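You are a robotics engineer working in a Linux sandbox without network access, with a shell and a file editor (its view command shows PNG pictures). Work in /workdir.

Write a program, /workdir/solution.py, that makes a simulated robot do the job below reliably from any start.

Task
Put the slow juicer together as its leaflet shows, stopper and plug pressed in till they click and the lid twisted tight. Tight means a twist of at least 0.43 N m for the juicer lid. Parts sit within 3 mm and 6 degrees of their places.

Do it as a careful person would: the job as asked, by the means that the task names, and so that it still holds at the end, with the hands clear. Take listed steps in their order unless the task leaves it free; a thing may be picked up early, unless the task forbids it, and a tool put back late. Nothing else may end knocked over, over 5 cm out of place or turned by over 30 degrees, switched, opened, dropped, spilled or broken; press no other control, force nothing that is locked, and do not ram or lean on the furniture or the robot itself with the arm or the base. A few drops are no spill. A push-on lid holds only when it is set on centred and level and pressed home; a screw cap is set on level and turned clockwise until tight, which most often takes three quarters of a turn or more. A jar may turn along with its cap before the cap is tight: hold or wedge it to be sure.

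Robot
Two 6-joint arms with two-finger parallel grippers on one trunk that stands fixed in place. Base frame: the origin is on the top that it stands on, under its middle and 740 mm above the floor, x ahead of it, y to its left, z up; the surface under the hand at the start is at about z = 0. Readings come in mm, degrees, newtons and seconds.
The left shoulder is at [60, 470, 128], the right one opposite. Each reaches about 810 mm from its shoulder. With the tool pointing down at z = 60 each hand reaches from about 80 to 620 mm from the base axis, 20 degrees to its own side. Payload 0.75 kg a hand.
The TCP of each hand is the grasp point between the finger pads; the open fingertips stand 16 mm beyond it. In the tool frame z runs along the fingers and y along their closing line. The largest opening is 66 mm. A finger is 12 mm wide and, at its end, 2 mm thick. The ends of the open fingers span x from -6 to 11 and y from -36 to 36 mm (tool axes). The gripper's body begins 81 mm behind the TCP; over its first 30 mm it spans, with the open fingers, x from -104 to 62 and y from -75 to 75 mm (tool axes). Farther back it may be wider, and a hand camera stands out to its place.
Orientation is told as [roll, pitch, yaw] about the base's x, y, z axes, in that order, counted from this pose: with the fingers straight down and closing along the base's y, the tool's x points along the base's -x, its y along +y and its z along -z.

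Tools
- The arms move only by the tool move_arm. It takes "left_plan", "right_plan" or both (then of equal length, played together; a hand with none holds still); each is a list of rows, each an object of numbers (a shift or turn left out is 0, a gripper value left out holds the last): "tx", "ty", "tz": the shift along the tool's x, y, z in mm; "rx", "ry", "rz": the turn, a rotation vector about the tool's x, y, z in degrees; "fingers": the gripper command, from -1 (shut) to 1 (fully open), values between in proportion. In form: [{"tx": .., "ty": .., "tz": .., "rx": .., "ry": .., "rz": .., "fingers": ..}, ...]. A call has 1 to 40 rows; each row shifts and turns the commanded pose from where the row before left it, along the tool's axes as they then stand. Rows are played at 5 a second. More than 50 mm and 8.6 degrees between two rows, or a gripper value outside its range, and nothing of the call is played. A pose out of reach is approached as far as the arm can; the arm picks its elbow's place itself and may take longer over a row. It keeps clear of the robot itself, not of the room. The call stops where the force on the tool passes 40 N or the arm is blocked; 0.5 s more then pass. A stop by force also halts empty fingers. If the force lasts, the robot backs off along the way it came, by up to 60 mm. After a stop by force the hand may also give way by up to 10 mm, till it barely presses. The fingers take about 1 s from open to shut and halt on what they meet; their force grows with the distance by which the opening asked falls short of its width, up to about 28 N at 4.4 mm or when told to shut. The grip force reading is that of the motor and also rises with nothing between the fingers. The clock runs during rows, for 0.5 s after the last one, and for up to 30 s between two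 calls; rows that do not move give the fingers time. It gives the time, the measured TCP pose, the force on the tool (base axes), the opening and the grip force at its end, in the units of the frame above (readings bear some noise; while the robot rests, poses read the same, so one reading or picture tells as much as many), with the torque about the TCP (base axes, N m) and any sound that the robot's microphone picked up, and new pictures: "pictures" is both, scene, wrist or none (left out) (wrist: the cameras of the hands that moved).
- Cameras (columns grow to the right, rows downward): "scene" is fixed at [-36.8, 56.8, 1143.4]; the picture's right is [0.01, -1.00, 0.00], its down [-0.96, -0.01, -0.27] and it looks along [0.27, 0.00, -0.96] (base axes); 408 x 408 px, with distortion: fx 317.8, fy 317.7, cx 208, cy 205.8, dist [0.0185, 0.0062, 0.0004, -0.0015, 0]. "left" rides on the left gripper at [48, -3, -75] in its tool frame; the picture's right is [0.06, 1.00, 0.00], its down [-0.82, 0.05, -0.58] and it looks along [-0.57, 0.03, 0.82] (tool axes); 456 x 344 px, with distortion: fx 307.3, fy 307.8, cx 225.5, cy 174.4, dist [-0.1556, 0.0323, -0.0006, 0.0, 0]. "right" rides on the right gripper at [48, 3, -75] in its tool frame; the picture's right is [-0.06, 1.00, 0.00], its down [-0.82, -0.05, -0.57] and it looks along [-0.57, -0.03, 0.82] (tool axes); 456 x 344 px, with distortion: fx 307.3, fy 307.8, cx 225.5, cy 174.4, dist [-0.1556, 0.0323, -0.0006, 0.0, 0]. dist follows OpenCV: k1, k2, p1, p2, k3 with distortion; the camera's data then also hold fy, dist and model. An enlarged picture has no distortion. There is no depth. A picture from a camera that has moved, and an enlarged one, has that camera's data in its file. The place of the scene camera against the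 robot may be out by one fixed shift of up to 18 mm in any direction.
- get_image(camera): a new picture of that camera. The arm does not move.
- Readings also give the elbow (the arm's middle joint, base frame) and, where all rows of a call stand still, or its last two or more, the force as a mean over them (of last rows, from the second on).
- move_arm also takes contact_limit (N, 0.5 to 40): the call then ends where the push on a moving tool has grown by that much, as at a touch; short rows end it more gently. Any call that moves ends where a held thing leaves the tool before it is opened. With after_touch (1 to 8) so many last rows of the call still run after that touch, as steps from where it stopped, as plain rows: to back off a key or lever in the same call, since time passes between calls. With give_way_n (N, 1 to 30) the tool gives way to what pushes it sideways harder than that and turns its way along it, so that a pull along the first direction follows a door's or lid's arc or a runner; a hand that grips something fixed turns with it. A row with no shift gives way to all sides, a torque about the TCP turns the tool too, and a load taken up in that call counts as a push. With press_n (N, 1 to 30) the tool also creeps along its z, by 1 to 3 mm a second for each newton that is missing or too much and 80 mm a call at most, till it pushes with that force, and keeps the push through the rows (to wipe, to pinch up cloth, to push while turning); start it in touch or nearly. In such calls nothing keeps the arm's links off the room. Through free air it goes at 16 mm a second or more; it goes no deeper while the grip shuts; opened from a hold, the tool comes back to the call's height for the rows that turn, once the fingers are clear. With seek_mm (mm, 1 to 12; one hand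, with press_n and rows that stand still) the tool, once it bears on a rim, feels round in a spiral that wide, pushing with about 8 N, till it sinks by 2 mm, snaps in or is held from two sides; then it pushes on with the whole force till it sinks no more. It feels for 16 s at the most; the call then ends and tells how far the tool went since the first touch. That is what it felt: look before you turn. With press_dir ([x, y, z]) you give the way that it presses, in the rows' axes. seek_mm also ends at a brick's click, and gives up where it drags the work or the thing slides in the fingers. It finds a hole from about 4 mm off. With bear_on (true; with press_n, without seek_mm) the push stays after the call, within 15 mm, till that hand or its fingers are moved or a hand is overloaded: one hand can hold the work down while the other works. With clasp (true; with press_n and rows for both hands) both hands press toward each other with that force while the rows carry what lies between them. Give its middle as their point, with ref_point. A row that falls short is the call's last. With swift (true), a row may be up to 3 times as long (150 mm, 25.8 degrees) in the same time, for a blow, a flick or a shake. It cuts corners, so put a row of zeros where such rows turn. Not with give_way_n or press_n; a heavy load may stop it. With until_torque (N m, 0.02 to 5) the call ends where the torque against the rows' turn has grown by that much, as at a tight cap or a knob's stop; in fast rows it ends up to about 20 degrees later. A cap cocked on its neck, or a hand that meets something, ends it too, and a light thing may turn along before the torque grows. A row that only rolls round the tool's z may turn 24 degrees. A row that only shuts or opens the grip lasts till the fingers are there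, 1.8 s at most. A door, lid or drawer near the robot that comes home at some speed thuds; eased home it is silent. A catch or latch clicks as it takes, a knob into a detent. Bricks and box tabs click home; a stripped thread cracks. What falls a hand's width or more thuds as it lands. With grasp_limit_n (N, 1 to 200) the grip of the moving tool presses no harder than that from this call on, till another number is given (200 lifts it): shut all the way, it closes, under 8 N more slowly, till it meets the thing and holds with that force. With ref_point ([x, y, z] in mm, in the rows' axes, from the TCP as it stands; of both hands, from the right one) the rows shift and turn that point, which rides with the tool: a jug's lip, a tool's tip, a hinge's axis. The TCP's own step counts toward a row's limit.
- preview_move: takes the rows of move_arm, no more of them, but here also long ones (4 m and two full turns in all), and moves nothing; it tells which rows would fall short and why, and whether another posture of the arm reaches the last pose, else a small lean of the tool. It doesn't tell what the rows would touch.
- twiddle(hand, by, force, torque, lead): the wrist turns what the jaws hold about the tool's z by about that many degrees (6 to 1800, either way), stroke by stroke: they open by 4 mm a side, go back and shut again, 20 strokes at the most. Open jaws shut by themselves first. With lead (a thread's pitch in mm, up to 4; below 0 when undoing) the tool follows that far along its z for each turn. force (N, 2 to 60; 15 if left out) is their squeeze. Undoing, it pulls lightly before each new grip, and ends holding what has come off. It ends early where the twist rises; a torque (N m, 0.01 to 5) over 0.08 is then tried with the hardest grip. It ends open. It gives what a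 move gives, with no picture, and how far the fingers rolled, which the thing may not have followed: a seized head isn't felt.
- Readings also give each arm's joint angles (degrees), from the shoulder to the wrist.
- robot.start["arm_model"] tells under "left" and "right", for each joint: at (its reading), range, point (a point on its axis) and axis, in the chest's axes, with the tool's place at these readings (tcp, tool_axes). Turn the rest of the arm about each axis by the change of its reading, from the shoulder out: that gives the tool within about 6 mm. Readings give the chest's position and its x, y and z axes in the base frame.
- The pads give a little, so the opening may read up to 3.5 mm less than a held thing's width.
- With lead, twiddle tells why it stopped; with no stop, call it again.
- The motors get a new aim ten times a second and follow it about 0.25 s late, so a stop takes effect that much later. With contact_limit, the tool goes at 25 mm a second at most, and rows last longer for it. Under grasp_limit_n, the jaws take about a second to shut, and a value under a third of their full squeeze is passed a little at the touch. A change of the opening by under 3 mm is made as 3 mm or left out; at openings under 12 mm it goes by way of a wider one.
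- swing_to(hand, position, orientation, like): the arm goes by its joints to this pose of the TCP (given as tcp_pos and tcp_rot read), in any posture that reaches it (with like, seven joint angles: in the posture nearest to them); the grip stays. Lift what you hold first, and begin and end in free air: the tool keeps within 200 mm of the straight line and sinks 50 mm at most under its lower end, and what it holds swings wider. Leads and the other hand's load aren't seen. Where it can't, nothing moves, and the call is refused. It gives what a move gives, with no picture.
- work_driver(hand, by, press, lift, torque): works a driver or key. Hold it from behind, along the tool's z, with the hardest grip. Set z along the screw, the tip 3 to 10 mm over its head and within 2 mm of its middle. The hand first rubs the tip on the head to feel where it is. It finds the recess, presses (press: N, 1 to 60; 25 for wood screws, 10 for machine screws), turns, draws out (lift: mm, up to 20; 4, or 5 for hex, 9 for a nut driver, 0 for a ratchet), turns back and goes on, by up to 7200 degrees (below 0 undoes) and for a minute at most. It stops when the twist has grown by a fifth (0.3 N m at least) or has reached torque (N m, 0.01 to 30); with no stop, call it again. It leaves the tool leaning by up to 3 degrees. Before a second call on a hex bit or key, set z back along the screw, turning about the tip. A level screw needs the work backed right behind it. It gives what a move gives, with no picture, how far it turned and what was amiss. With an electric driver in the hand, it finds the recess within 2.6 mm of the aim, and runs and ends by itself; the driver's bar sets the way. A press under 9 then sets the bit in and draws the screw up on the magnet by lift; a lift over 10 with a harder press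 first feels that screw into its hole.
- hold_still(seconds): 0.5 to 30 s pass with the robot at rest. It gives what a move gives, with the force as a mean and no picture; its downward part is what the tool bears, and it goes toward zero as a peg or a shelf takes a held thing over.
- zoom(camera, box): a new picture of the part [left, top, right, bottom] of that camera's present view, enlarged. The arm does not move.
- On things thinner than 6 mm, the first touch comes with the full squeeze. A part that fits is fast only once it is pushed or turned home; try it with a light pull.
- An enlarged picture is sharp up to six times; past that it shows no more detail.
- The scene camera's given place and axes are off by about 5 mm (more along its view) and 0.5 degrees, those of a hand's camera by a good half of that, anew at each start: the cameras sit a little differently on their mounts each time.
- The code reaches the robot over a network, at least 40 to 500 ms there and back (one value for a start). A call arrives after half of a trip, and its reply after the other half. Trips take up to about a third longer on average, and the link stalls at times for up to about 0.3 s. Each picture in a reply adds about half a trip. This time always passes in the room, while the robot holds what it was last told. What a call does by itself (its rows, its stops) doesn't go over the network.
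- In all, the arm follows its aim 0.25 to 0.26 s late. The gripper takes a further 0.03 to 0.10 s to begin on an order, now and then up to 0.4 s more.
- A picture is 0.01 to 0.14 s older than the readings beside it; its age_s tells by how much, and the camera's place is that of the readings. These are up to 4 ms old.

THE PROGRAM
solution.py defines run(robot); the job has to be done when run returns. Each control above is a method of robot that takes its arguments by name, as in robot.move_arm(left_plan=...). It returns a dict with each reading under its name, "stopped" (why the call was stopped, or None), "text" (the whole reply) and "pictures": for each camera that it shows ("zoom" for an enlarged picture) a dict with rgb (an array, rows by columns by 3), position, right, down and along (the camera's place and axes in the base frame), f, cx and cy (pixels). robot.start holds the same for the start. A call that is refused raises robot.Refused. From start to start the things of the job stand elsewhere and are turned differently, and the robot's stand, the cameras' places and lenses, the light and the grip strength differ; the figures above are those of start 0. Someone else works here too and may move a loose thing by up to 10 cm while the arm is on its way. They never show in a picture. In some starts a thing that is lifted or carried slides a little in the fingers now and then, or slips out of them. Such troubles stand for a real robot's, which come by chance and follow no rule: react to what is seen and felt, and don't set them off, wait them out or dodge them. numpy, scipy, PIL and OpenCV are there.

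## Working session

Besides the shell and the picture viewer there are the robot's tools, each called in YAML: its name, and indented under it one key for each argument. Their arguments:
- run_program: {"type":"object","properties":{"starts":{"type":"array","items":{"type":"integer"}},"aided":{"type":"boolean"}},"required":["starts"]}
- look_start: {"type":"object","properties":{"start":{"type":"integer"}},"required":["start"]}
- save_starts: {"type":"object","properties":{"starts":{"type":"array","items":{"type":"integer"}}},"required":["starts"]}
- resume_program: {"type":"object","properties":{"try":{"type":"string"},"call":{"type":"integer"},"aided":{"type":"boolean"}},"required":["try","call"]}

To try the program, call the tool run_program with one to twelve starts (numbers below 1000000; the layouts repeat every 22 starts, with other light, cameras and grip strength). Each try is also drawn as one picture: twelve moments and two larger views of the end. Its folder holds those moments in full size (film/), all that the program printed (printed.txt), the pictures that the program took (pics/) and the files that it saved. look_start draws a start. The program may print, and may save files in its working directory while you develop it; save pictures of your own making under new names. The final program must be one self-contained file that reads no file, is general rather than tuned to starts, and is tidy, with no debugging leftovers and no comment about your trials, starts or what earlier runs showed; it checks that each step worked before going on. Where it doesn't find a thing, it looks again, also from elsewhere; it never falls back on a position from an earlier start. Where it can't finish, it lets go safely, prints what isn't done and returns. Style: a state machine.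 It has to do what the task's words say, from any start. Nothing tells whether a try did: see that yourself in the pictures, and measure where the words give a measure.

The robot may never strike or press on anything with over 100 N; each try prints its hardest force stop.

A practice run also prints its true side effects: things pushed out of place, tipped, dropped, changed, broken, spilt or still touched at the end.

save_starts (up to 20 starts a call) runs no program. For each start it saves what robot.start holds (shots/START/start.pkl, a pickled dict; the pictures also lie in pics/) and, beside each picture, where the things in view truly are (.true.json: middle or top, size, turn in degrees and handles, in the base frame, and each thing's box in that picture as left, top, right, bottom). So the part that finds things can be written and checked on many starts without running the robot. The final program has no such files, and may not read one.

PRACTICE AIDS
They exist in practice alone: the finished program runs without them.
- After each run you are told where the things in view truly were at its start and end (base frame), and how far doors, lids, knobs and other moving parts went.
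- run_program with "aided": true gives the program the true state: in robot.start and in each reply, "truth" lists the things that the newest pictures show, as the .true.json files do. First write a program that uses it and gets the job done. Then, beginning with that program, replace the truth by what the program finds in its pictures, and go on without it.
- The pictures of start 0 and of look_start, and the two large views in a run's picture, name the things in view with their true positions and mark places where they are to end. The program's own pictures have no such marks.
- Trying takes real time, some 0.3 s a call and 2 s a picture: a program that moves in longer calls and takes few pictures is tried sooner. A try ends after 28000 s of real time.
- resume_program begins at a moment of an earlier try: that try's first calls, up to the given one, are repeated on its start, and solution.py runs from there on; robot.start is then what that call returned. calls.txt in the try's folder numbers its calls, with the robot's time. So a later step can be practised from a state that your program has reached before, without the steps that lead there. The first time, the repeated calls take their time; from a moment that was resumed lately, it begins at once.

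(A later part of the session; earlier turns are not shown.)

run_program:
  starts: [0,1]
  aided: true

```text
start 0: the program ran to its end; ended at 306 s after 196 calls; force stops 0; side effects: none; picture: runs/015_start0/film.png
truly, at the start (base frame, mm): juicer base middle [320.0, -70.0, 69.0], turned -90.0 degrees; juice cup middle [201.0, -329.0, 35.0], turned 66.0 degrees; pulp cup middle [373.0, -517.0, 35.0], turned -116.0 degrees; foam sieve middle [182.0, 53.0, 12.0], turned 157.0 degrees; juicer drum middle [475.0, 190.0, 25.0], turned -90.0 degrees; shaft seal middle [165.0, -175.0, 5.0], turned 178.0 degrees; wiper cage middle [381.0, -342.0, 28.0], turned -76.0 degrees; juice strainer middle [469.0, -19.0, 33.0], turned -74.0 degrees; juicer auger middle [530.0, -404.0, 35.0], turned 69.0 degrees; feed hopper middle [469.0, -199.0, 18.0], turned -90.0 degrees; food pusher middle [142.0, -114.0, 40.0], turned 36.0 degrees; drip stopper middle [136.0, 168.0, 11.0], turned 76.0 degrees; pulp plug middle [163.0, -227.0, 11.0], turned 69.0 degrees; juicer lid middle [327.0, 261.0, 46.0], turned -6.0 degrees; puzzle slider middle [325.0, 480.0, 14.0], turned -90.0 degrees; locking bone middle [235.0, 480.0, 11.0], turned -90.0 degrees
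truly, at the end (base frame, mm): juicer base middle [320.0, -70.0, 69.0], turned -90.0 degrees; juice cup middle [323.0, 61.0, 47.0], turned 89.0 degrees; pulp cup middle [323.0, -202.0, 47.0], turned -60.0 degrees; foam sieve middle [324.0, 61.0, 80.0], turned -163.0 degrees; juicer drum middle [320.0, -69.0, 130.0], turned -89.0 degrees; shaft seal middle [164.0, -176.0, 5.0], turned -174.0 degrees; wiper cage middle [381.0, -342.0, 28.0], turned -76.0 degrees; juice strainer middle [469.0, -19.0, 33.0], turned -74.0 degrees; juicer auger middle [530.0, -404.0, 35.0], turned 69.0 degrees; feed hopper middle [469.0, -199.0, 18.0], turned -90.0 degrees; food pusher middle [142.0, -114.0, 40.0], turned 36.0 degrees; drip stopper middle [319.0, 9.0, 131.0], turned 64.0 degrees; pulp plug middle [322.0, -148.0, 131.0], turned 87.0 degrees; juicer lid middle [327.0, 261.0, 46.0], turned -6.0 degrees; feeder leaflet middle [429.0, -950.0, 133.0], turned -90.0 degrees; puzzle board middle [310.0, 810.0, 33.0], turned -90.0 degrees
3.1 [4.0, -6.1, 21.4] 18.3
   press 20 [ 0.49 -3.13 -1.08] tilt 3.9 [2.1, -2.5, 25.2] 18.3
   press 25 [ 0.78 -3.46 -0.97] tilt 4.4 [2.5, -1.8, 29.7] 18.3
    [141] moved foam sieve [323.  65.  80.] [323.  62.  80.] 0
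   press 30 [ 0.84 -3.57 -0.96] tilt 4.8 [0.8, 1.6, 35.3] 18.3
   sync [ 0.68 -3.63 -0.46] tilt 5.0 [1.9, -5.1, 6.5] 18.3
  seated sup 0.69 seen 0.53 [ 0.68 -0.05 -1.02 -1.1   1.26  0.05] tilt 4.6 open 18.3
 done sup 0.80 seen 0.72 [ 0.15 -1.53  1.33] tilt 0.3 seat [320.   8. 119.]
 truth [320.0, 7.0, 131.0] [120.0, 142.0] 0 63.0 sieve [323.0, 62.0, 80.0]
== plug right lean 0 cost 0.1 t 0.1 96.4
 look sup 0.83 seen 0.61 [ 0.27  0.75 -1.73]
 settle [ 0.18 -0.41  0.28] at [ 0.33 -0.77  0.26] [ 0.33 -0.77  0.26]
 grip 25.5 27.8 None [ 0.57 -0.31  1.09]
  lift sup 0.77 seen 0.45 [-0.16  0.5  -0.47 -0.08  0.45  0.04] tilt 0.2 open 25.5
  hover sup 0.63 seen 0.51 [ 0.22  0.01 -0.61  0.03  4.5   0.  ] tilt 5.1 open 25.5
   corr [-1.25 -1.18 20.92] tilt 0.1 [10.7, 12.5, 3.2] 26.4
   st [-0.69 -1.17 13.16] tilt 0.6 [7.6, 9.1, 4.3] 26.4
 settle [-0.06 -0.09 -0.19]
   dz 6 [ 1.07  1.67 10.26] tilt 1.6 [0.6, -0.5, 1.9] 26.4
    [167] moved drip stopper [320.   7. 132.] [319.   8. 131.] 0
   dz 0 [1.41 2.02 7.5 ] tilt 2.0 [0.7, -0.3, 18.3] 26.4
    [168] moved juice cup [322.  63.  47.] [323.  61.  47.] 0
    [168] moved juicer drum [319. -71. 130.] [320. -69. 130.] 0
   more [1.72 1.86 6.26] tilt 2.4 [1.1, -1.1, 26.3] 26.4
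   press 10 [1.92 1.64 1.48] tilt 1.8 [2.5, 2.5, 18.2] 26.4
   press 15 [2.14 2.03 0.69] tilt 2.0 [0.9, 2.1, 19.4] 26.4
   press 20 [2.31 2.13 0.63] tilt 2.3 [2.4, 2.2, 26.9] 26.4
   press 25 [2.38 2.26 0.56] tilt 2.6 [1.4, -0.2, 31.8] 26.4
   press 30 [2.55 2.29 0.69] tilt 2.9 [2.7, 0.3, 38.4] 26.4
   sync [2.55 2.23 1.08] tilt 3.0 [0.8, 0.8, 4.5] 26.4
  seated sup 0.88 seen 0.50 [-0.12 -0.04  0.39 -0.37 -1.41  0.  ] tilt 4.1 open 26.4
 done sup 0.85 seen 0.64 [1.82 2.45 0.21] tilt 0.4 seat [ 320. -150.  119.]
 truth [322.0, -148.0, 131.0] [120.0, 142.0] 0 87.0 sieve [324.0, 61.0, 80.0]
== seal right lean 0 cost 4.0 t 0.6 278.5
 look sup 0.81 seen 0.74 [ 0.08  0.98 -1.3 ]
 settle [-0.13  0.03  2.84] at [-0.55 -1.59 -2.41] [ 0.61 -0.39 -1.48]
 grip 22.2 2.1 None [ 0.79  0.02 -1.19]
    [192] None stopped in row 6 (right hand): the held thing left the tool; the commanded pose is now the measured one
TROUBLE the right arm was stopped: stopped in row 6 (right hand): the held thing left the tool; the commanded pose is now the measured one

start 1: the program ran to its end; ended at 330 s after 197 calls; force stops 0; side effects: sj seal is still touched; picture: runs/015_start1/film.png
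truly, at the start (base frame, mm): juicer base middle [320.0, -70.0, 69.0], turned -90.0 degrees; juice cup middle [257.0, -351.0, 35.0], turned -74.0 degrees; pulp cup middle [257.0, -463.0, 35.0], turned 127.0 degrees; foam sieve middle [186.0, -211.0, 12.0], turned -83.0 degrees; juicer drum middle [475.0, 190.0, 25.0], turned -90.0 degrees; shaft seal middle [49.0, 126.0, 5.0], turned -8.0 degrees; wiper cage middle [423.0, -332.0, 28.0], turned -77.0 degrees; juice strainer middle [585.0, -383.0, 33.0], turned 179.0 degrees; juicer auger middle [529.0, -491.0, 35.0], turned 78.0 degrees; feed hopper middle [465.0, -131.0, 18.0], turned -85.0 degrees; food pusher middle [172.0, 96.0, 40.0], turned -153.0 degrees; drip stopper middle [192.0, -138.0, 11.0], turned -83.0 degrees; pulp plug middle [80.0, -243.0, 11.0], turned 125.0 degrees; juicer lid middle [275.0, 244.0, 46.0], turned -86.0 degrees; puzzle slider middle [325.0, 480.0, 14.0], turned -90.0 degrees; puzzle wheel middle [445.0, 535.0, 11.0], turned -90.0 degrees
truly, at the end (base frame, mm): juicer base middle [320.0, -70.0, 69.0], turned -90.0 degrees; pulp cup middle [323.0, -201.0, 47.0], turned 179.0 degrees; foam sieve middle [-32.0, -187.0, 12.0], turned -72.0 degrees; juicer drum middle [320.0, -71.0, 130.0], turned -91.0 degrees; shaft seal middle [276.0, -840.0, 306.0], turned 121.0 degrees; wiper cage middle [423.0, -332.0, 28.0], turned -77.0 degrees; juice strainer middle [585.0, -383.0, 33.0], turned 179.0 degrees; juicer auger middle [529.0, -491.0, 35.0], turned 78.0 degrees; feed hopper middle [465.0, -131.0, 18.0], turned -85.0 degrees; food pusher middle [172.0, 96.0, 40.0], turned -153.0 degrees; drip stopper middle [322.0, 7.0, 130.0], turned -1.0 degrees; pulp plug middle [318.0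, -150.0, 130.0], turned 125.0 degrees; juicer lid middle [275.0, 244.0, 46.0], turned -86.0 degrees; feeder leaflet middle [429.0, -950.0, 133.0], turned -90.0 degrees; nectar basin middle [150.0, -950.0, 34.0], turned -90.0 degrees; feeder cover middle [150.0, -715.0, 15.0], turned -90.0 degrees
3 open 25.4
  hover sup 0.70 seen 0.46 [ 0.31  0.77 -0.6  -0.58 -0.21  0.06] tilt 0.6 open 25.4
   corr [ 0.11  0.57 16.84] tilt 0.6 [2.4, 0.9, 6.1] 26.4
   st [ 0.    0.58 12.94] tilt 0.6 [2.3, 1.9, 5.7] 26.4
 settle [ 0.14 -0.33  0.55]
   dz 6 [0.27 0.39 7.93] tilt 0.4 [2.5, 5.9, 12.1] 26.4
   dz 0 [0.01 0.79 7.01] tilt 0.3 [4.1, 6.5, 21.6] 26.4
    [162] moved drip stopper [320.   8. 131.] [319.   7. 132.] 1
    [162] snap None
   more [-1.    0.38 -0.37] tilt 0.1 [2.8, 4.2, 14.2] 26.4 ['heard: snap'] {'stopped': None, 'heard': 'snap'}
    [163] moved drip stopper [319.   7. 132.] [320.   7. 130.] 0
   down [-0.71  0.52 -0.78] tilt 0.0 [3.2, 5.7, 20.9] 26.4
   press 10 [-0.62  0.57 -0.79] tilt 0.1 [-2.9, -1.0, 11.6] 26.4
   press 15 [-0.48  0.67 -0.9 ] tilt 0.4 [3.3, 7.2, 25.6] 26.4
   press 20 [-0.34  0.76 -0.91] tilt 0.6 [3.9, 4.7, 27.3] 26.4
    [167] moved drip stopper [320.   7. 130.] [319.   8. 131.] 0
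   press 25 [-0.01  1.35 -1.04] tilt 1.1 [0.6, 3.1, 32.0] 26.4
   press 30 [ 0.47  1.64 -2.07] tilt 1.6 [2.0, 4.7, 37.2] 26.4
   sync [ 0.52  1.64 -1.76] tilt 1.6 [1.3, 2.6, 5.0] 26.4
  seated sup 0.85 seen 0.54 [ 0.   -0.52 -1.08 -1.03  1.6  -0.04] tilt 0.3 open 26.4
    [172] moved drip stopper [319.   8. 131.] [322.   7. 130.] 0
    [176] moved puzzle slider [325. 480.  14.] [325. 565.  14.] 0
 done sup 0.65 seen 0.62 [-1.95  0.75 -1.24] tilt 0.3 seat [ 320. -150.  119.]
 truth [318.0, -150.0, 130.0] [119.0, 141.0] 0 125.0 sieve [-32.0, -187.0, 12.0]
== seal right lean 10 cost 6.9 t 0.6 289.5
 look sup 0.84 seen 0.73 [ 1.29  1.75 -0.46]
    [181] moved puzzle slider [325. 565.  14.] [325. 480.  14.] 0
 settle [0.39 0.28 5.  ] at [-0.96  0.1  -2.4 ] [-0.96  0.1  -2.4 ]
 grip 21.7 2.3 None [-0.93  0.53  1.8 ]
  lift sup 0.80 seen 0.55 [-1.07 -0.13  1.93  0.08 -1.52 -0.01] tilt 1.5 open 21.7
  hover sup 0.67 seen 0.47 [-0.53 -0.65  1.4  -1.69 -0.73  0.07] tilt 1.5 open 18.6
   corr [-0.84  0.14 41.91] tilt 0.2 [9.1, 13.4, 4.8] 18.6
   st [-0.63  0.17 32.22] tilt 0.4 [5.7, 8.4, 2.0] 18.6
 settle [0.19 0.26 0.67]
   dz 22 [ 1.17  0.66 25.25] tilt 0.9 [2.9, 5.0, 4.2] 18.6
   dz 11 [ 1.76  0.73 12.86] tilt 1.0 [2.9, 3.7, 11.6] 22.3
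    [193] None stopped in row 5 (right hand): the held thing left the tool; the commanded pose is now the measured one
TROUBLE the right arm was stopped: stopped in row 5 (right hand): the held thing left the tool; the commanded pose is now the measured one
    [197] moved shaft seal [ 276. -840.  304.] [ 276. -840.  306.] 6
```

```bash
cd /workdir; grep -v "^ look\|^  lift\|seated sup" runs/015_start0/printed.txt | sed -n '18,400p' | cut -c1-330
```

```text
 settle [ 1.07  1.5  -1.78]
   dz 0 [1.3  2.56 4.03] tilt 0.9 [6.8, 16.1, 2.8] 2.4
   more [ 1.13  2.75 -0.11] tilt 1.2 [7.5, 20.4, 8.0] 2.1
   down [ 1.26  2.66 -0.03] tilt 1.2 [-5.1, -8.1, -0.3] 2.4
 done sup 0.94 seen 0.53 [ 2.05  1.67 -0.71] tilt 0.2 seat [320.  62.  12.]
 truth [322.0, 63.0, 47.0] [12.0, 82.0] 0 90.0 sieve [182.0, 53.0, 12.0]
== sieve left lean 0 cost 0.3 t 0.4 14.3
 settle [0.17 0.69 0.6 ] at [ 0.53 -0.27 -1.38] [ 0.53 -0.27 -1.38]
 grip 12.0 7.8 None [ 1.01 -0.44  0.53]
  hover sup 0.57 seen 0.31 [-0.85 -0.49 -0.25 11.88 -4.28  0.49] tilt 12.3 open 7.8
   corr [-0.29 -1.09 27.55] tilt 0.5 [-3.8, 11.4, -1.6] 7.5
   st [-1.15  2.11 16.12] tilt 0.1 [1.5, -2.3, 4.0] 7.5
 settle [ 0.13 -0.    3.99]
   dz 9 [ 0.56 -1.81 12.87] tilt 0.6 [0.2, -0.2, 4.4] 7.5
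    [79] moved foam sieve [322.  63. 101.] [322.  64.  89.] 14
   dz 0 [ 0.01 -0.89  0.77] tilt 0.7 [2.0, -7.7, 11.3] 7.5
   down [-0.14 -1.39  0.55] tilt 0.9 [-1.1, 0.1, 11.1] 7.5
    [83] moved foam sieve [322.  64.  89.] [318.  60.  84.] 7
    [84] moved juice cup [319.  61.  50.] [322.  63.  47.] 0
    [84] moved foam sieve [318.  60.  84.] [323.  65.  80.] 0
 done sup 0.94 seen 0.59 [ 0.88  1.2  -0.59] tilt 0.1 seat [322.05  63.67  68.  ]
 truth [323.0, 65.0, 80.0] [68.0, 92.0] 0 -178.0 sieve [323.0, 65.0, 80.0]
== drum left lean 10 cost 0.6 t 0.2 134.8
 settle [-0.84 -0.05  0.22] at [ 0.28 -0.23 -0.12] [ 0.28 -0.23 -0.12]
 grip 2.4 28.0 None [ 0.07 -0.63  0.18]
  hover sup 0.68 seen 0.26 [ 0.42 -0.69 -2.15 -1.61 -2.31  0.99] tilt 2.9 open 2.4
   corr [-0.63 -0.74 40.95] tilt 0.6 [13.0, -25.8, 5.2] 2.4
   st [-0.14 -0.75 37.45] tilt 0.6 [15.3, -28.1, 6.7] 2.4
 settle [-0.69 -0.41 -4.6 ]
   dz 25 [ 0.7   0.27 20.66] tilt 0.7 [14.6, -27.2, 4.3] 2.4
   dz 13 [ 0.75  0.58 12.57] tilt 0.6 [14.7, -26.0, 4.2] 2.4
   dz 0 [-0.71 -0.01  0.18] tilt 0.5 [14.2, -25.8, 2.9] 2.4
   down [-0.51 -0.48 -0.05] tilt 0.2 [12.4, -23.4, 3.8] 2.4
 done sup 0.59 seen 0.47 [-0.44 -0.51 -0.88] tilt 0.2 seat [320. -70. 105.]
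 truth [319.0, -71.0, 130.0] [105.0, 155.0] 0 -90.0 sieve [323.0, 65.0, 80.0]
== stopper left lean 10 cost 0.3 t 0.1 174.5
 settle [0.94 0.55 0.78] at [-1.44 -0.33  0.71] [-0.03 -0.25  1.1 ]
 grip 17.7 28.1 None [ 0.37 -0.38  1.6 ]
  hover sup 0.69 seen 0.49 [ 0.02  0.04 -0.05  0.27 -0.11 -0.01] tilt 0.8 open 17.7
   corr [ 0.61 -0.24 22.59] tilt 0.2 [11.1, -18.2, 3.6] 18.0
   st [ 0.64  0.1  13.19] tilt 0.2 [10.1, -17.7, 3.5] 18.3
 settle [-0.29 -0.35  1.51]
   dz 6 [-0.1   0.57  7.19] tilt 0.2 [11.3, -17.0, 3.5] 18.3
   dz 0 [0.09 0.14 7.19] tilt 0.9 [8.5, -13.3, 8.0] 18.3
   more [ 0.27 -0.02  7.19] tilt 1.3 [-1.1, 2.0, 0.0] 18.3
   press 10 [ 0.04 -2.42 -0.9 ] tilt 2.4 [1.7, -2.6, 12.2] 18.3
   press 15 [ 0.39 -2.95 -0.99] tilt 3.1 [4.0, -6.1, 21.4] 18.3
   press 20 [ 0.49 -3.13 -1.08] tilt 3.9 [2.1, -2.5, 25.2] 18.3
   press 25 [ 0.78 -3.46 -0.97] tilt 4.4 [2.5, -1.8, 29.7] 18.3
    [141] moved foam sieve [323.  65.  80.] [323.  62.  80.] 0
   press 30 [ 0.84 -3.57 -0.96] tilt 4.8 [0.8, 1.6, 35.3] 18.3
   sync [ 0.68 -3.63 -0.46] tilt 5.0 [1.9, -5.1, 6.5] 18.3
 done sup 0.80 seen 0.72 [ 0.15 -1.53  1.33] tilt 0.3 seat [320.   8. 119.]
 truth [320.0, 7.0, 131.0] [120.0, 142.0] 0 63.0 sieve [323.0, 62.0, 80.0]
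== plug right lean 0 cost 0.1 t 0.1 96.4
 settle [ 0.18 -0.41  0.28] at [ 0.33 -0.77  0.26] [ 0.33 -0.77  0.26]
 grip 25.5 27.8 None [ 0.57 -0.31  1.09]
  hover sup 0.63 seen 0.51 [ 0.22  0.01 -0.61  0.03  4.5   0.  ] tilt 5.1 open 25.5
   corr [-1.25 -1.18 20.92] tilt 0.1 [10.7, 12.5, 3.2] 26.4
   st [-0.69 -1.17 13.16] tilt 0.6 [7.6, 9.1, 4.3] 26.4
 settle [-0.06 -0.09 -0.19]
   dz 6 [ 1.07  1.67 10.26] tilt 1.6 [0.6, -0.5, 1.9] 26.4
    [167] moved drip stopper [320.   7. 132.] [319.   8. 131.] 0
   dz 0 [1.41 2.02 7.5 ] tilt 2.0 [0.7, -0.3, 18.3] 26.4
    [168] moved juice cup [322.  63.  47.] [323.  61.  47.] 0
    [168] moved juicer drum [319. -71. 130.] [320. -69. 130.] 0
   more [1.72 1.86 6.26] tilt 2.4 [1.1, -1.1, 26.3] 26.4
   press 10 [1.92 1.64 1.48] tilt 1.8 [2.5, 2.5, 18.2] 26.4
   press 15 [2.14 2.03 0.69] tilt 2.0 [0.9, 2.1, 19.4] 26.4
   press 20 [2.31 2.13 0.63] tilt 2.3 [2.4, 2.2, 26.9] 26.4
   press 25 [2.38 2.26 0.56] tilt 2.6 [1.4, -0.2, 31.8] 26.4
   press 30 [2.55 2.29 0.69] tilt 2.9 [2.7, 0.3, 38.4] 26.4
   sync [2.55 2.23 1.08] tilt 3.0 [0.8, 0.8, 4.5] 26.4
 done sup 0.85 seen 0.64 [1.82 2.45 0.21] tilt 0.4 seat [ 320. -150.  119.]
 truth [322.0, -148.0, 131.0] [120.0, 142.0] 0 87.0 sieve [324.0, 61.0, 80.0]
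== seal right lean 0 cost 4.0 t 0.6 278.5
 settle [-0.13  0.03  2.84] at [-0.55 -1.59 -2.41] [ 0.61 -0.39 -1.48]
 grip 22.2 2.1 None [ 0.79  0.02 -1.19]
    [192] None stopped in row 6 (right hand): the held thing left the tool; the commanded pose is now the measured one
TROUBLE the right arm was stopped: stopped in row 6 (right hand): the held thing left the tool; the commanded pose is now the measured one
```

```bash
cd /workdir; ls; wc -l src/*.py exp*.py
```

```text
__pycache__
build.sh
cal1.py
cal2.py
cal3.py
dbg.py
edge.py
exp1.py
exp2.py
exp3.py
geo1.py
geo2.py
geo3.py
geo4.py
geo5.py
kin.py
main.py
mont.py
pics
runs
shots
solution.py
src
start0
t_col.py
tmp
   96 src/a_maths.py
  191 src/b_shapes.py
  212 src/c_vision.py
  185 src/d_arm.py
   91 src/e_room.py
  130 src/f_parts.py
  109 exp1.py
   22 exp2.py
   84 exp3.py
 1120 total
```

```bash
cd /workdir; cat src/a_maths.py src/b_shapes.py
```

```text
"""Assembles the slow juicer in the order of its leaflet.

The scene camera finds the parts, the hand cameras calibrate both arms on the
juicer's base, and a state machine then picks, seats and checks one part after
the other. Lengths are in mm and angles in degrees; a pose is a 4x4 matrix.
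"""
import itertools
import math
from dataclasses import dataclass, field

import cv2
import numpy as np
from scipy.optimize import least_squares
from scipy.spatial.transform import Rotation

# ---------------------------------------------------------------- poses

UP = np.array([0.0, 0.0, 1.0])
TOOL_DOWN = np.diag([-1.0, 1.0, -1.0, 1.0])


def shift(x=0.0, y=0.0, z=0.0):
    pose = np.eye(4)
    pose[:3, 3] = x, y, z
    return pose


def spin(axis, angle):
    """A turn about the x, y or z axis (0, 1 or 2)."""
    c, s = math.cos(math.radians(angle)), math.sin(math.radians(angle))
    i, j = (axis + 1) % 3, (axis + 2) % 3
    pose = np.eye(4)
    pose[i, i], pose[i, j], pose[j, i], pose[j, j] = c, -s, s, c
    return pose


def screw(step):
    """The pose of a shift (first three values) and a rotation vector (last three)."""
    pose = shift(*step[:3])
    pose[:3, :3] = cv2.Rodrigues(np.radians(np.asarray(step[3:], float)))[0]
    return pose


def unscrew(pose):
    return np.r_[pose[:3, 3], Rotation.from_matrix(pose[:3, :3]).as_rotvec(degrees=True)]


def inverse(pose):
    back = np.eye(4)
    back[:3, :3] = pose[:3, :3].T
    back[:3, 3] = -back[:3, :3] @ pose[:3, 3]
    return back


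def apply(pose, points):
    return np.asarray(points, float) @ pose[:3, :3].T + pose[:3, 3]


def norm(vectors):
    return np.linalg.norm(vectors, axis=-1)


def unit(vectors):
    return vectors / (norm(vectors)[..., None] + 1e-12)


def wrap(angle):
    return (angle + 180.0) % 360.0 - 180.0


def bearing(vector):
    return math.degrees(math.atan2(vector[1], vector[0]))


def tilt(pose):
    return math.degrees(math.acos(min(1.0, max(-1.0, pose[2, 2]))))


def standing(x, y, z=0.0, yaw=0.0):
    return shift(x, y, z) @ spin(2, yaw)


def levelled(pose):
    """The pose after the least turn that makes its z axis upright."""
    axis = np.cross(pose[:3, 2], UP)
    level = screw(np.r_[0, 0, 0, unit(axis) * tilt(pose)]) @ pose
    level[:3, 3] = pose[:3, 3]
    return level


def between(first, last, share):
    pose = first @ screw(np.r_[0, 0, 0, unscrew(inverse(first) @ last)[3:] * share])
    pose[:3, 3] = first[:3, 3] + share * (last[:3, 3] - first[:3, 3])
    return pose


# ---------------------------------------------------------------- shapes

def circle(radius, z, x=0.0, angles=None):
    """Points and tangents of a level circle."""
    if angles is None:
        angles = np.linspace(0, 360, int(np.clip(radius * 3.2, 40, 110)), endpoint=False)
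    c, s = np.cos(np.radians(angles)), np.sin(np.radians(angles))
    return np.c_[x + radius * c, radius * s, z + 0 * c], np.c_[-s, c, 0 * c]


def line(first, last):
    """Points and tangents of a straight edge."""
    first, last = np.array(first, float), np.array(last, float)
    count = max(3, int(norm(last - first) / 3))
    points = first + np.linspace(0.1, 0.9, count)[:, None] * (last - first)
    return points, np.tile(unit(last - first), (count, 1))


class Shape:
    """A turned part: its sections in (radius, height) and the edges that show in a picture."""

    GRID = 0.25

    def __init__(self, sections, rims, curves=(), clear=False):
        corners = np.concatenate(sections)
        self.radius, self.height = corners.max(axis=0)
        self.bound = math.hypot(self.radius, self.height / 2)
        self.sections, self.clear = sections, clear
        self.keyed = bool(curves)
        body = np.zeros((int(self.height / self.GRID) + 5, int(self.radius / self.GRID) + 5), np.uint8)
        for section in sections:
            cv2.fillPoly(body, [np.round(np.array(section) / self.GRID + [0, 2]).astype(np.int32)], 1)
        self.body = cv2.erode(body, np.ones((3, 3))) > 0
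        self.distance = cv2.distanceTransform(1 - np.pad(body, (0, 160)), cv2.DIST_L2, 5) * self.GRID
        edges = [circle(*rim) for rim in rims] + list(curves)
        self.points, self.tangents = (np.concatenate(column) for column in zip(*edges))
        self.skin = self.spread_over_faces(sections)

    @staticmethod
    def spread_over_faces(sections, count=160):
        """Points spread evenly over the surface, where its colour is read."""
        spots = np.concatenate([np.linspace(a, b, 2 + int(2 * math.dist(a, b)))[1:-1]
                                for section in sections
                                for a, b in zip(section, section[1:] + section[:1])])
        area = np.cumsum(spots[:, 0])
        radius, z = spots[np.searchsorted(area, (np.arange(count) + 0.5) / count * area[-1])].T
        angle = 2.39996 * np.arange(count)
        return np.c_[radius * np.cos(angle), radius * np.sin(angle), z]

    def look_up(self, table, points):
        rows, columns = table.shape
        row = np.clip(points[..., 2] / self.GRID + 2.5, 0, rows - 1).astype(int)
        radius = np.hypot(points[..., 0], points[..., 1])
        return table[row, np.minimum(radius / self.GRID + 0.5, columns - 1).astype(int)]

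    def blocks(self, points):
        """Which of these points, in the part's frame, stop a line of sight."""
        return self.look_up(self.body, points) & (not self.clear)

    def gap(self, points, hollow=False):
        """How far these points are from the part's envelope or, where they may enter it, from its walls."""
        gap = cylinder_gap(points, self.radius, 0, self.height)
        return np.maximum(gap, self.look_up(self.distance, points)) if hollow else gap


def cylinder_gap(points, radius, bottom, top):
    side = np.hypot(points[..., 0], points[..., 1]) - radius
    end = np.maximum(points[..., 2] - top, bottom - points[..., 2])
    return np.hypot(np.maximum(side, 0), np.maximum(end, 0)) + np.minimum(np.maximum(side, end), 0)


def box_gap(points, low, high):
    out = np.maximum(np.array(low, float) - points, points - np.array(high, float))
    return norm(np.maximum(out, 0)) + np.minimum(out.max(axis=-1), 0)


class Base(Shape):
    """The motor base. Its x axis points to the pulp side."""

    TRAY, DECK, ARCS, SHAFT, RING_X = 12.0, 105.0, 113.7, 138.0, 132.0
    OVAL = np.array([86.5, 66.7])

    def __init__(self):
        arc = np.r_[np.arange(21, 165, 3.0), np.arange(198, 340, 3.0)]
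        curves = [circle(r, z, 0, arc) for r in (58.7, 64) for z in (self.DECK - 0.3, self.ARCS)]
        for x in (-self.RING_X, self.RING_X):
            curves += [circle(r, z, x, np.arange(0, 360, 5.0)) for r, z in ((39.1, 16.2), (36.5, 16.2), (36.5, 12.4))]
        points, tangents = circle(1, self.TRAY, 0, np.arange(0, 360, 4.0))
        curves.append((points * [*self.OVAL, 1], unit(tangents * [*self.OVAL, 1])))
        super().__init__([[(58.7, 104), (64, 104), (64, self.ARCS), (58.7, self.ARCS)]], (), curves)
        self.skin = np.concatenate([circle(r, self.DECK + 0.5, 0, np.arange(0, 360, 30.0))[0] for r in (25, 45)])
        self.radius, self.height, self.bound = 180.0, self.SHAFT, 195.0

    def blocks(self, points):
        z = points[..., 2]
        motor = (norm(points[..., :2] / (self.OVAL - 0.3)) < 1) & (z < self.DECK - 0.8) & (z > self.TRAY)
        radius = np.hypot(np.abs(points[..., 0]) - self.RING_X, points[..., 1])
        rings = (np.abs(radius - 37.8) < 1.1) & (z < 16) & (z > self.TRAY)
        shaft = (norm(points[..., :2]) < 6) & (z < self.SHAFT) & (z > self.TRAY)
        return motor | rings | shaft | (self.look_up(self.body, points) & (np.abs(points[..., 1]) > 15))

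    def gap(self, points, hollow=False):
        core = points.copy()
        core[..., 0] -= np.clip(core[..., 0], -20, 20)
        return np.minimum.reduce([cylinder_gap(core, 67, 0, self.DECK - 3),
                                  np.maximum(cylinder_gap(points, 64, 0, self.ARCS), 58 - norm(points[..., :2])),
                                  cylinder_gap(points, 7, 0, self.SHAFT),
                                  box_gap(points, (-180, -72, 0), (180, 72, 14))])


class Drum(Shape):
    """The clear drum with its two black spouts. Its x axis points to the pulp side."""

    JUICE_X, PULP_X, SOCKET, FLOOR = -78.0, 80.0, 22.5, 5.0

    def __init__(self):
        curves = [circle(r, self.SOCKET, x) for x, radii in ((self.JUICE_X, (7.5, 11.25)), (self.PULP_X, (11.5, 15.25)))
                  for r in radii]
        self.spouts = (((-118, -11, 0), (-58, 11, 14)), ((58, -17, 0), (118, 17, 14)))
        for side, half in ((-1, 11), (1, 17)):
            for z in (1.5, 12.5):
                curves += [line((side * 92, y, z), (side * 116, y, z)) for y in (-half, half)]
                curves.append(line((side * 118, 2 - half, z), (side * 118, half - 2, z)))
        super().__init__([[(7.5, 0), (58, 0), (58, 50), (54.2, 50), (54.2, 5), (7.5, 5)]],
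                         [(58, 50), (54.2, 50), (58, 0), (54.2, 5), (7.5, 5)], curves, clear=True)
        self.bound = 122.0

    def blocks(self, points):
        return np.minimum(*(box_gap(points, *spout) for spout in self.spouts)) < -0.6

    def gap(self, points, hollow=False):
        wall = super().gap(points)
        if hollow:
            wall = np.maximum(wall, 54.2 - norm(points[..., :2]))
        return np.minimum.reduce([wall] + [box_gap(points, *spout) for spout in self.spouts])


def bung(head, stem):
    return Shape([[(0, 0), (stem, 0), (stem, 9), (head, 9), (head, 20), (head - 2, 22), (0, 22)]],
                 [(head - 2, 22), (head, 20), (head, 9), (stem, 0)])


CUP = Shape([[(0, 0), (33, 0), (36, 70), (32.9, 70), (30.3, 3), (0, 3)]],
            [(36, 70), (32.9, 70), (33, 0), (30.3, 3)])
SHAPES = {
    "base": Base(),
    "pulp cup": CUP,
    "juice cup": CUP,
    "sieve": Shape([[(0, 0), (24.8, 0), (31.4, 14), (37, 14), (37, 24), (30.25, 24), (27.25, 21),
                     (27.25, 13.5), (23, 4), (0, 4)]],
                   [(37, 24), (37, 14), (27.25, 21), (27.25, 13.5), (23, 4), (24.8, 0)]),
    "drum": Drum(),
    "stopper": bung(10, 6.8),
    "plug": bung(14, 10.8),
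    "seal": Shape([[(6.5, 0), (12, 0), (12, 7.5), (10.5, 9), (6.5, 9)]],
                  [(6.5, 9), (12, 7.5), (12, 0), (6.5, 0)]),
    "cage": Shape([[(43, 0), (52.5, 0), (52.5, 8), (43, 8)], [(43, 45.5), (47.5, 45.5), (47.5, 55), (43, 55)]],
                  [(47.5, 55), (43, 55), (47.5, 45.5), (43, 45.5), (52.5, 8), (43, 8), (52.5, 0), (43, 0)]),
    "strainer": Shape([[(12.6, 0), (28.8, 0), (28.8, 5), (27.6, 5), (38.5, 55), (41.5, 55), (41.5, 65), (37, 65),
                        (37, 55), (26, 5), (12.6, 5)]],
                      [(41.5, 65), (37, 65), (41.5, 55), (37, 55), (28.8, 0), (12.6, 5)]),
    "auger": Shape([[(0, 0), (19, 0), (24, 46), (6.75, 56), (6.75, 68), (0, 69)]],
                   [(6.75, 68), (6.75, 56), (24, 46), (19, 0)]),
    "lid": Shape([[(58.7, 0), (63.5, 0), (63.5, 10), (62.5, 10), (62.5, 36), (21.7, 36), (21.7, 91.5), (18, 91.5),
                   (18, 31.5), (54, 31.5), (54, 10), (58.7, 10)]],
                 [(62.6, 36), (62.6, 10), (63.4, 0), (21.7, 91.2), (18, 91.2), (21.7, 36), (18, 36)], clear=True),
    "hopper": Shape([[(22.5, 0), (26, 0), (26, 12), (48, 24), (48, 35), (43.5, 35), (43.5, 25), (17.7, 15),
                      (17.7, 12), (22.5, 12)]],
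                    [(48, 35), (43.5, 35), (48, 24), (43.5, 25), (17.7, 15)]),
    "pusher": Shape([[(0, 0), (16.8, 0), (16.8, 46), (22, 46), (22, 50), (12, 50), (12.3, 77), (10, 80), (0, 80)]],
                    [(10, 80), (12.3, 77), (22, 50), (12, 50), (16.8, 0)]),
}


class Fingers:
    """Both fingers in the tool frame, a little enlarged, as they hide things from the hand's camera."""

    height, bound = 0.0, 95.0

    def __init__(self, opening):
        self.half = opening / 2

    def blocks(self, points):
        depth = 16 - points[..., 2]
        out = np.abs(points[..., 1]) - self.half
        thick = np.interp(depth, (0, 16, 31, 43, 56), (1.5, 8, 17, 22, 26))
        wide = np.interp(depth, (0, 45, 58), (6, 20, 28))
        return ((depth > -2) & (depth < 75) & (out > 0.1 * depth - 2.5) & (out < thick + 3)
                & (np.abs(points[..., 0] - 2.5) < wide + 2))
```

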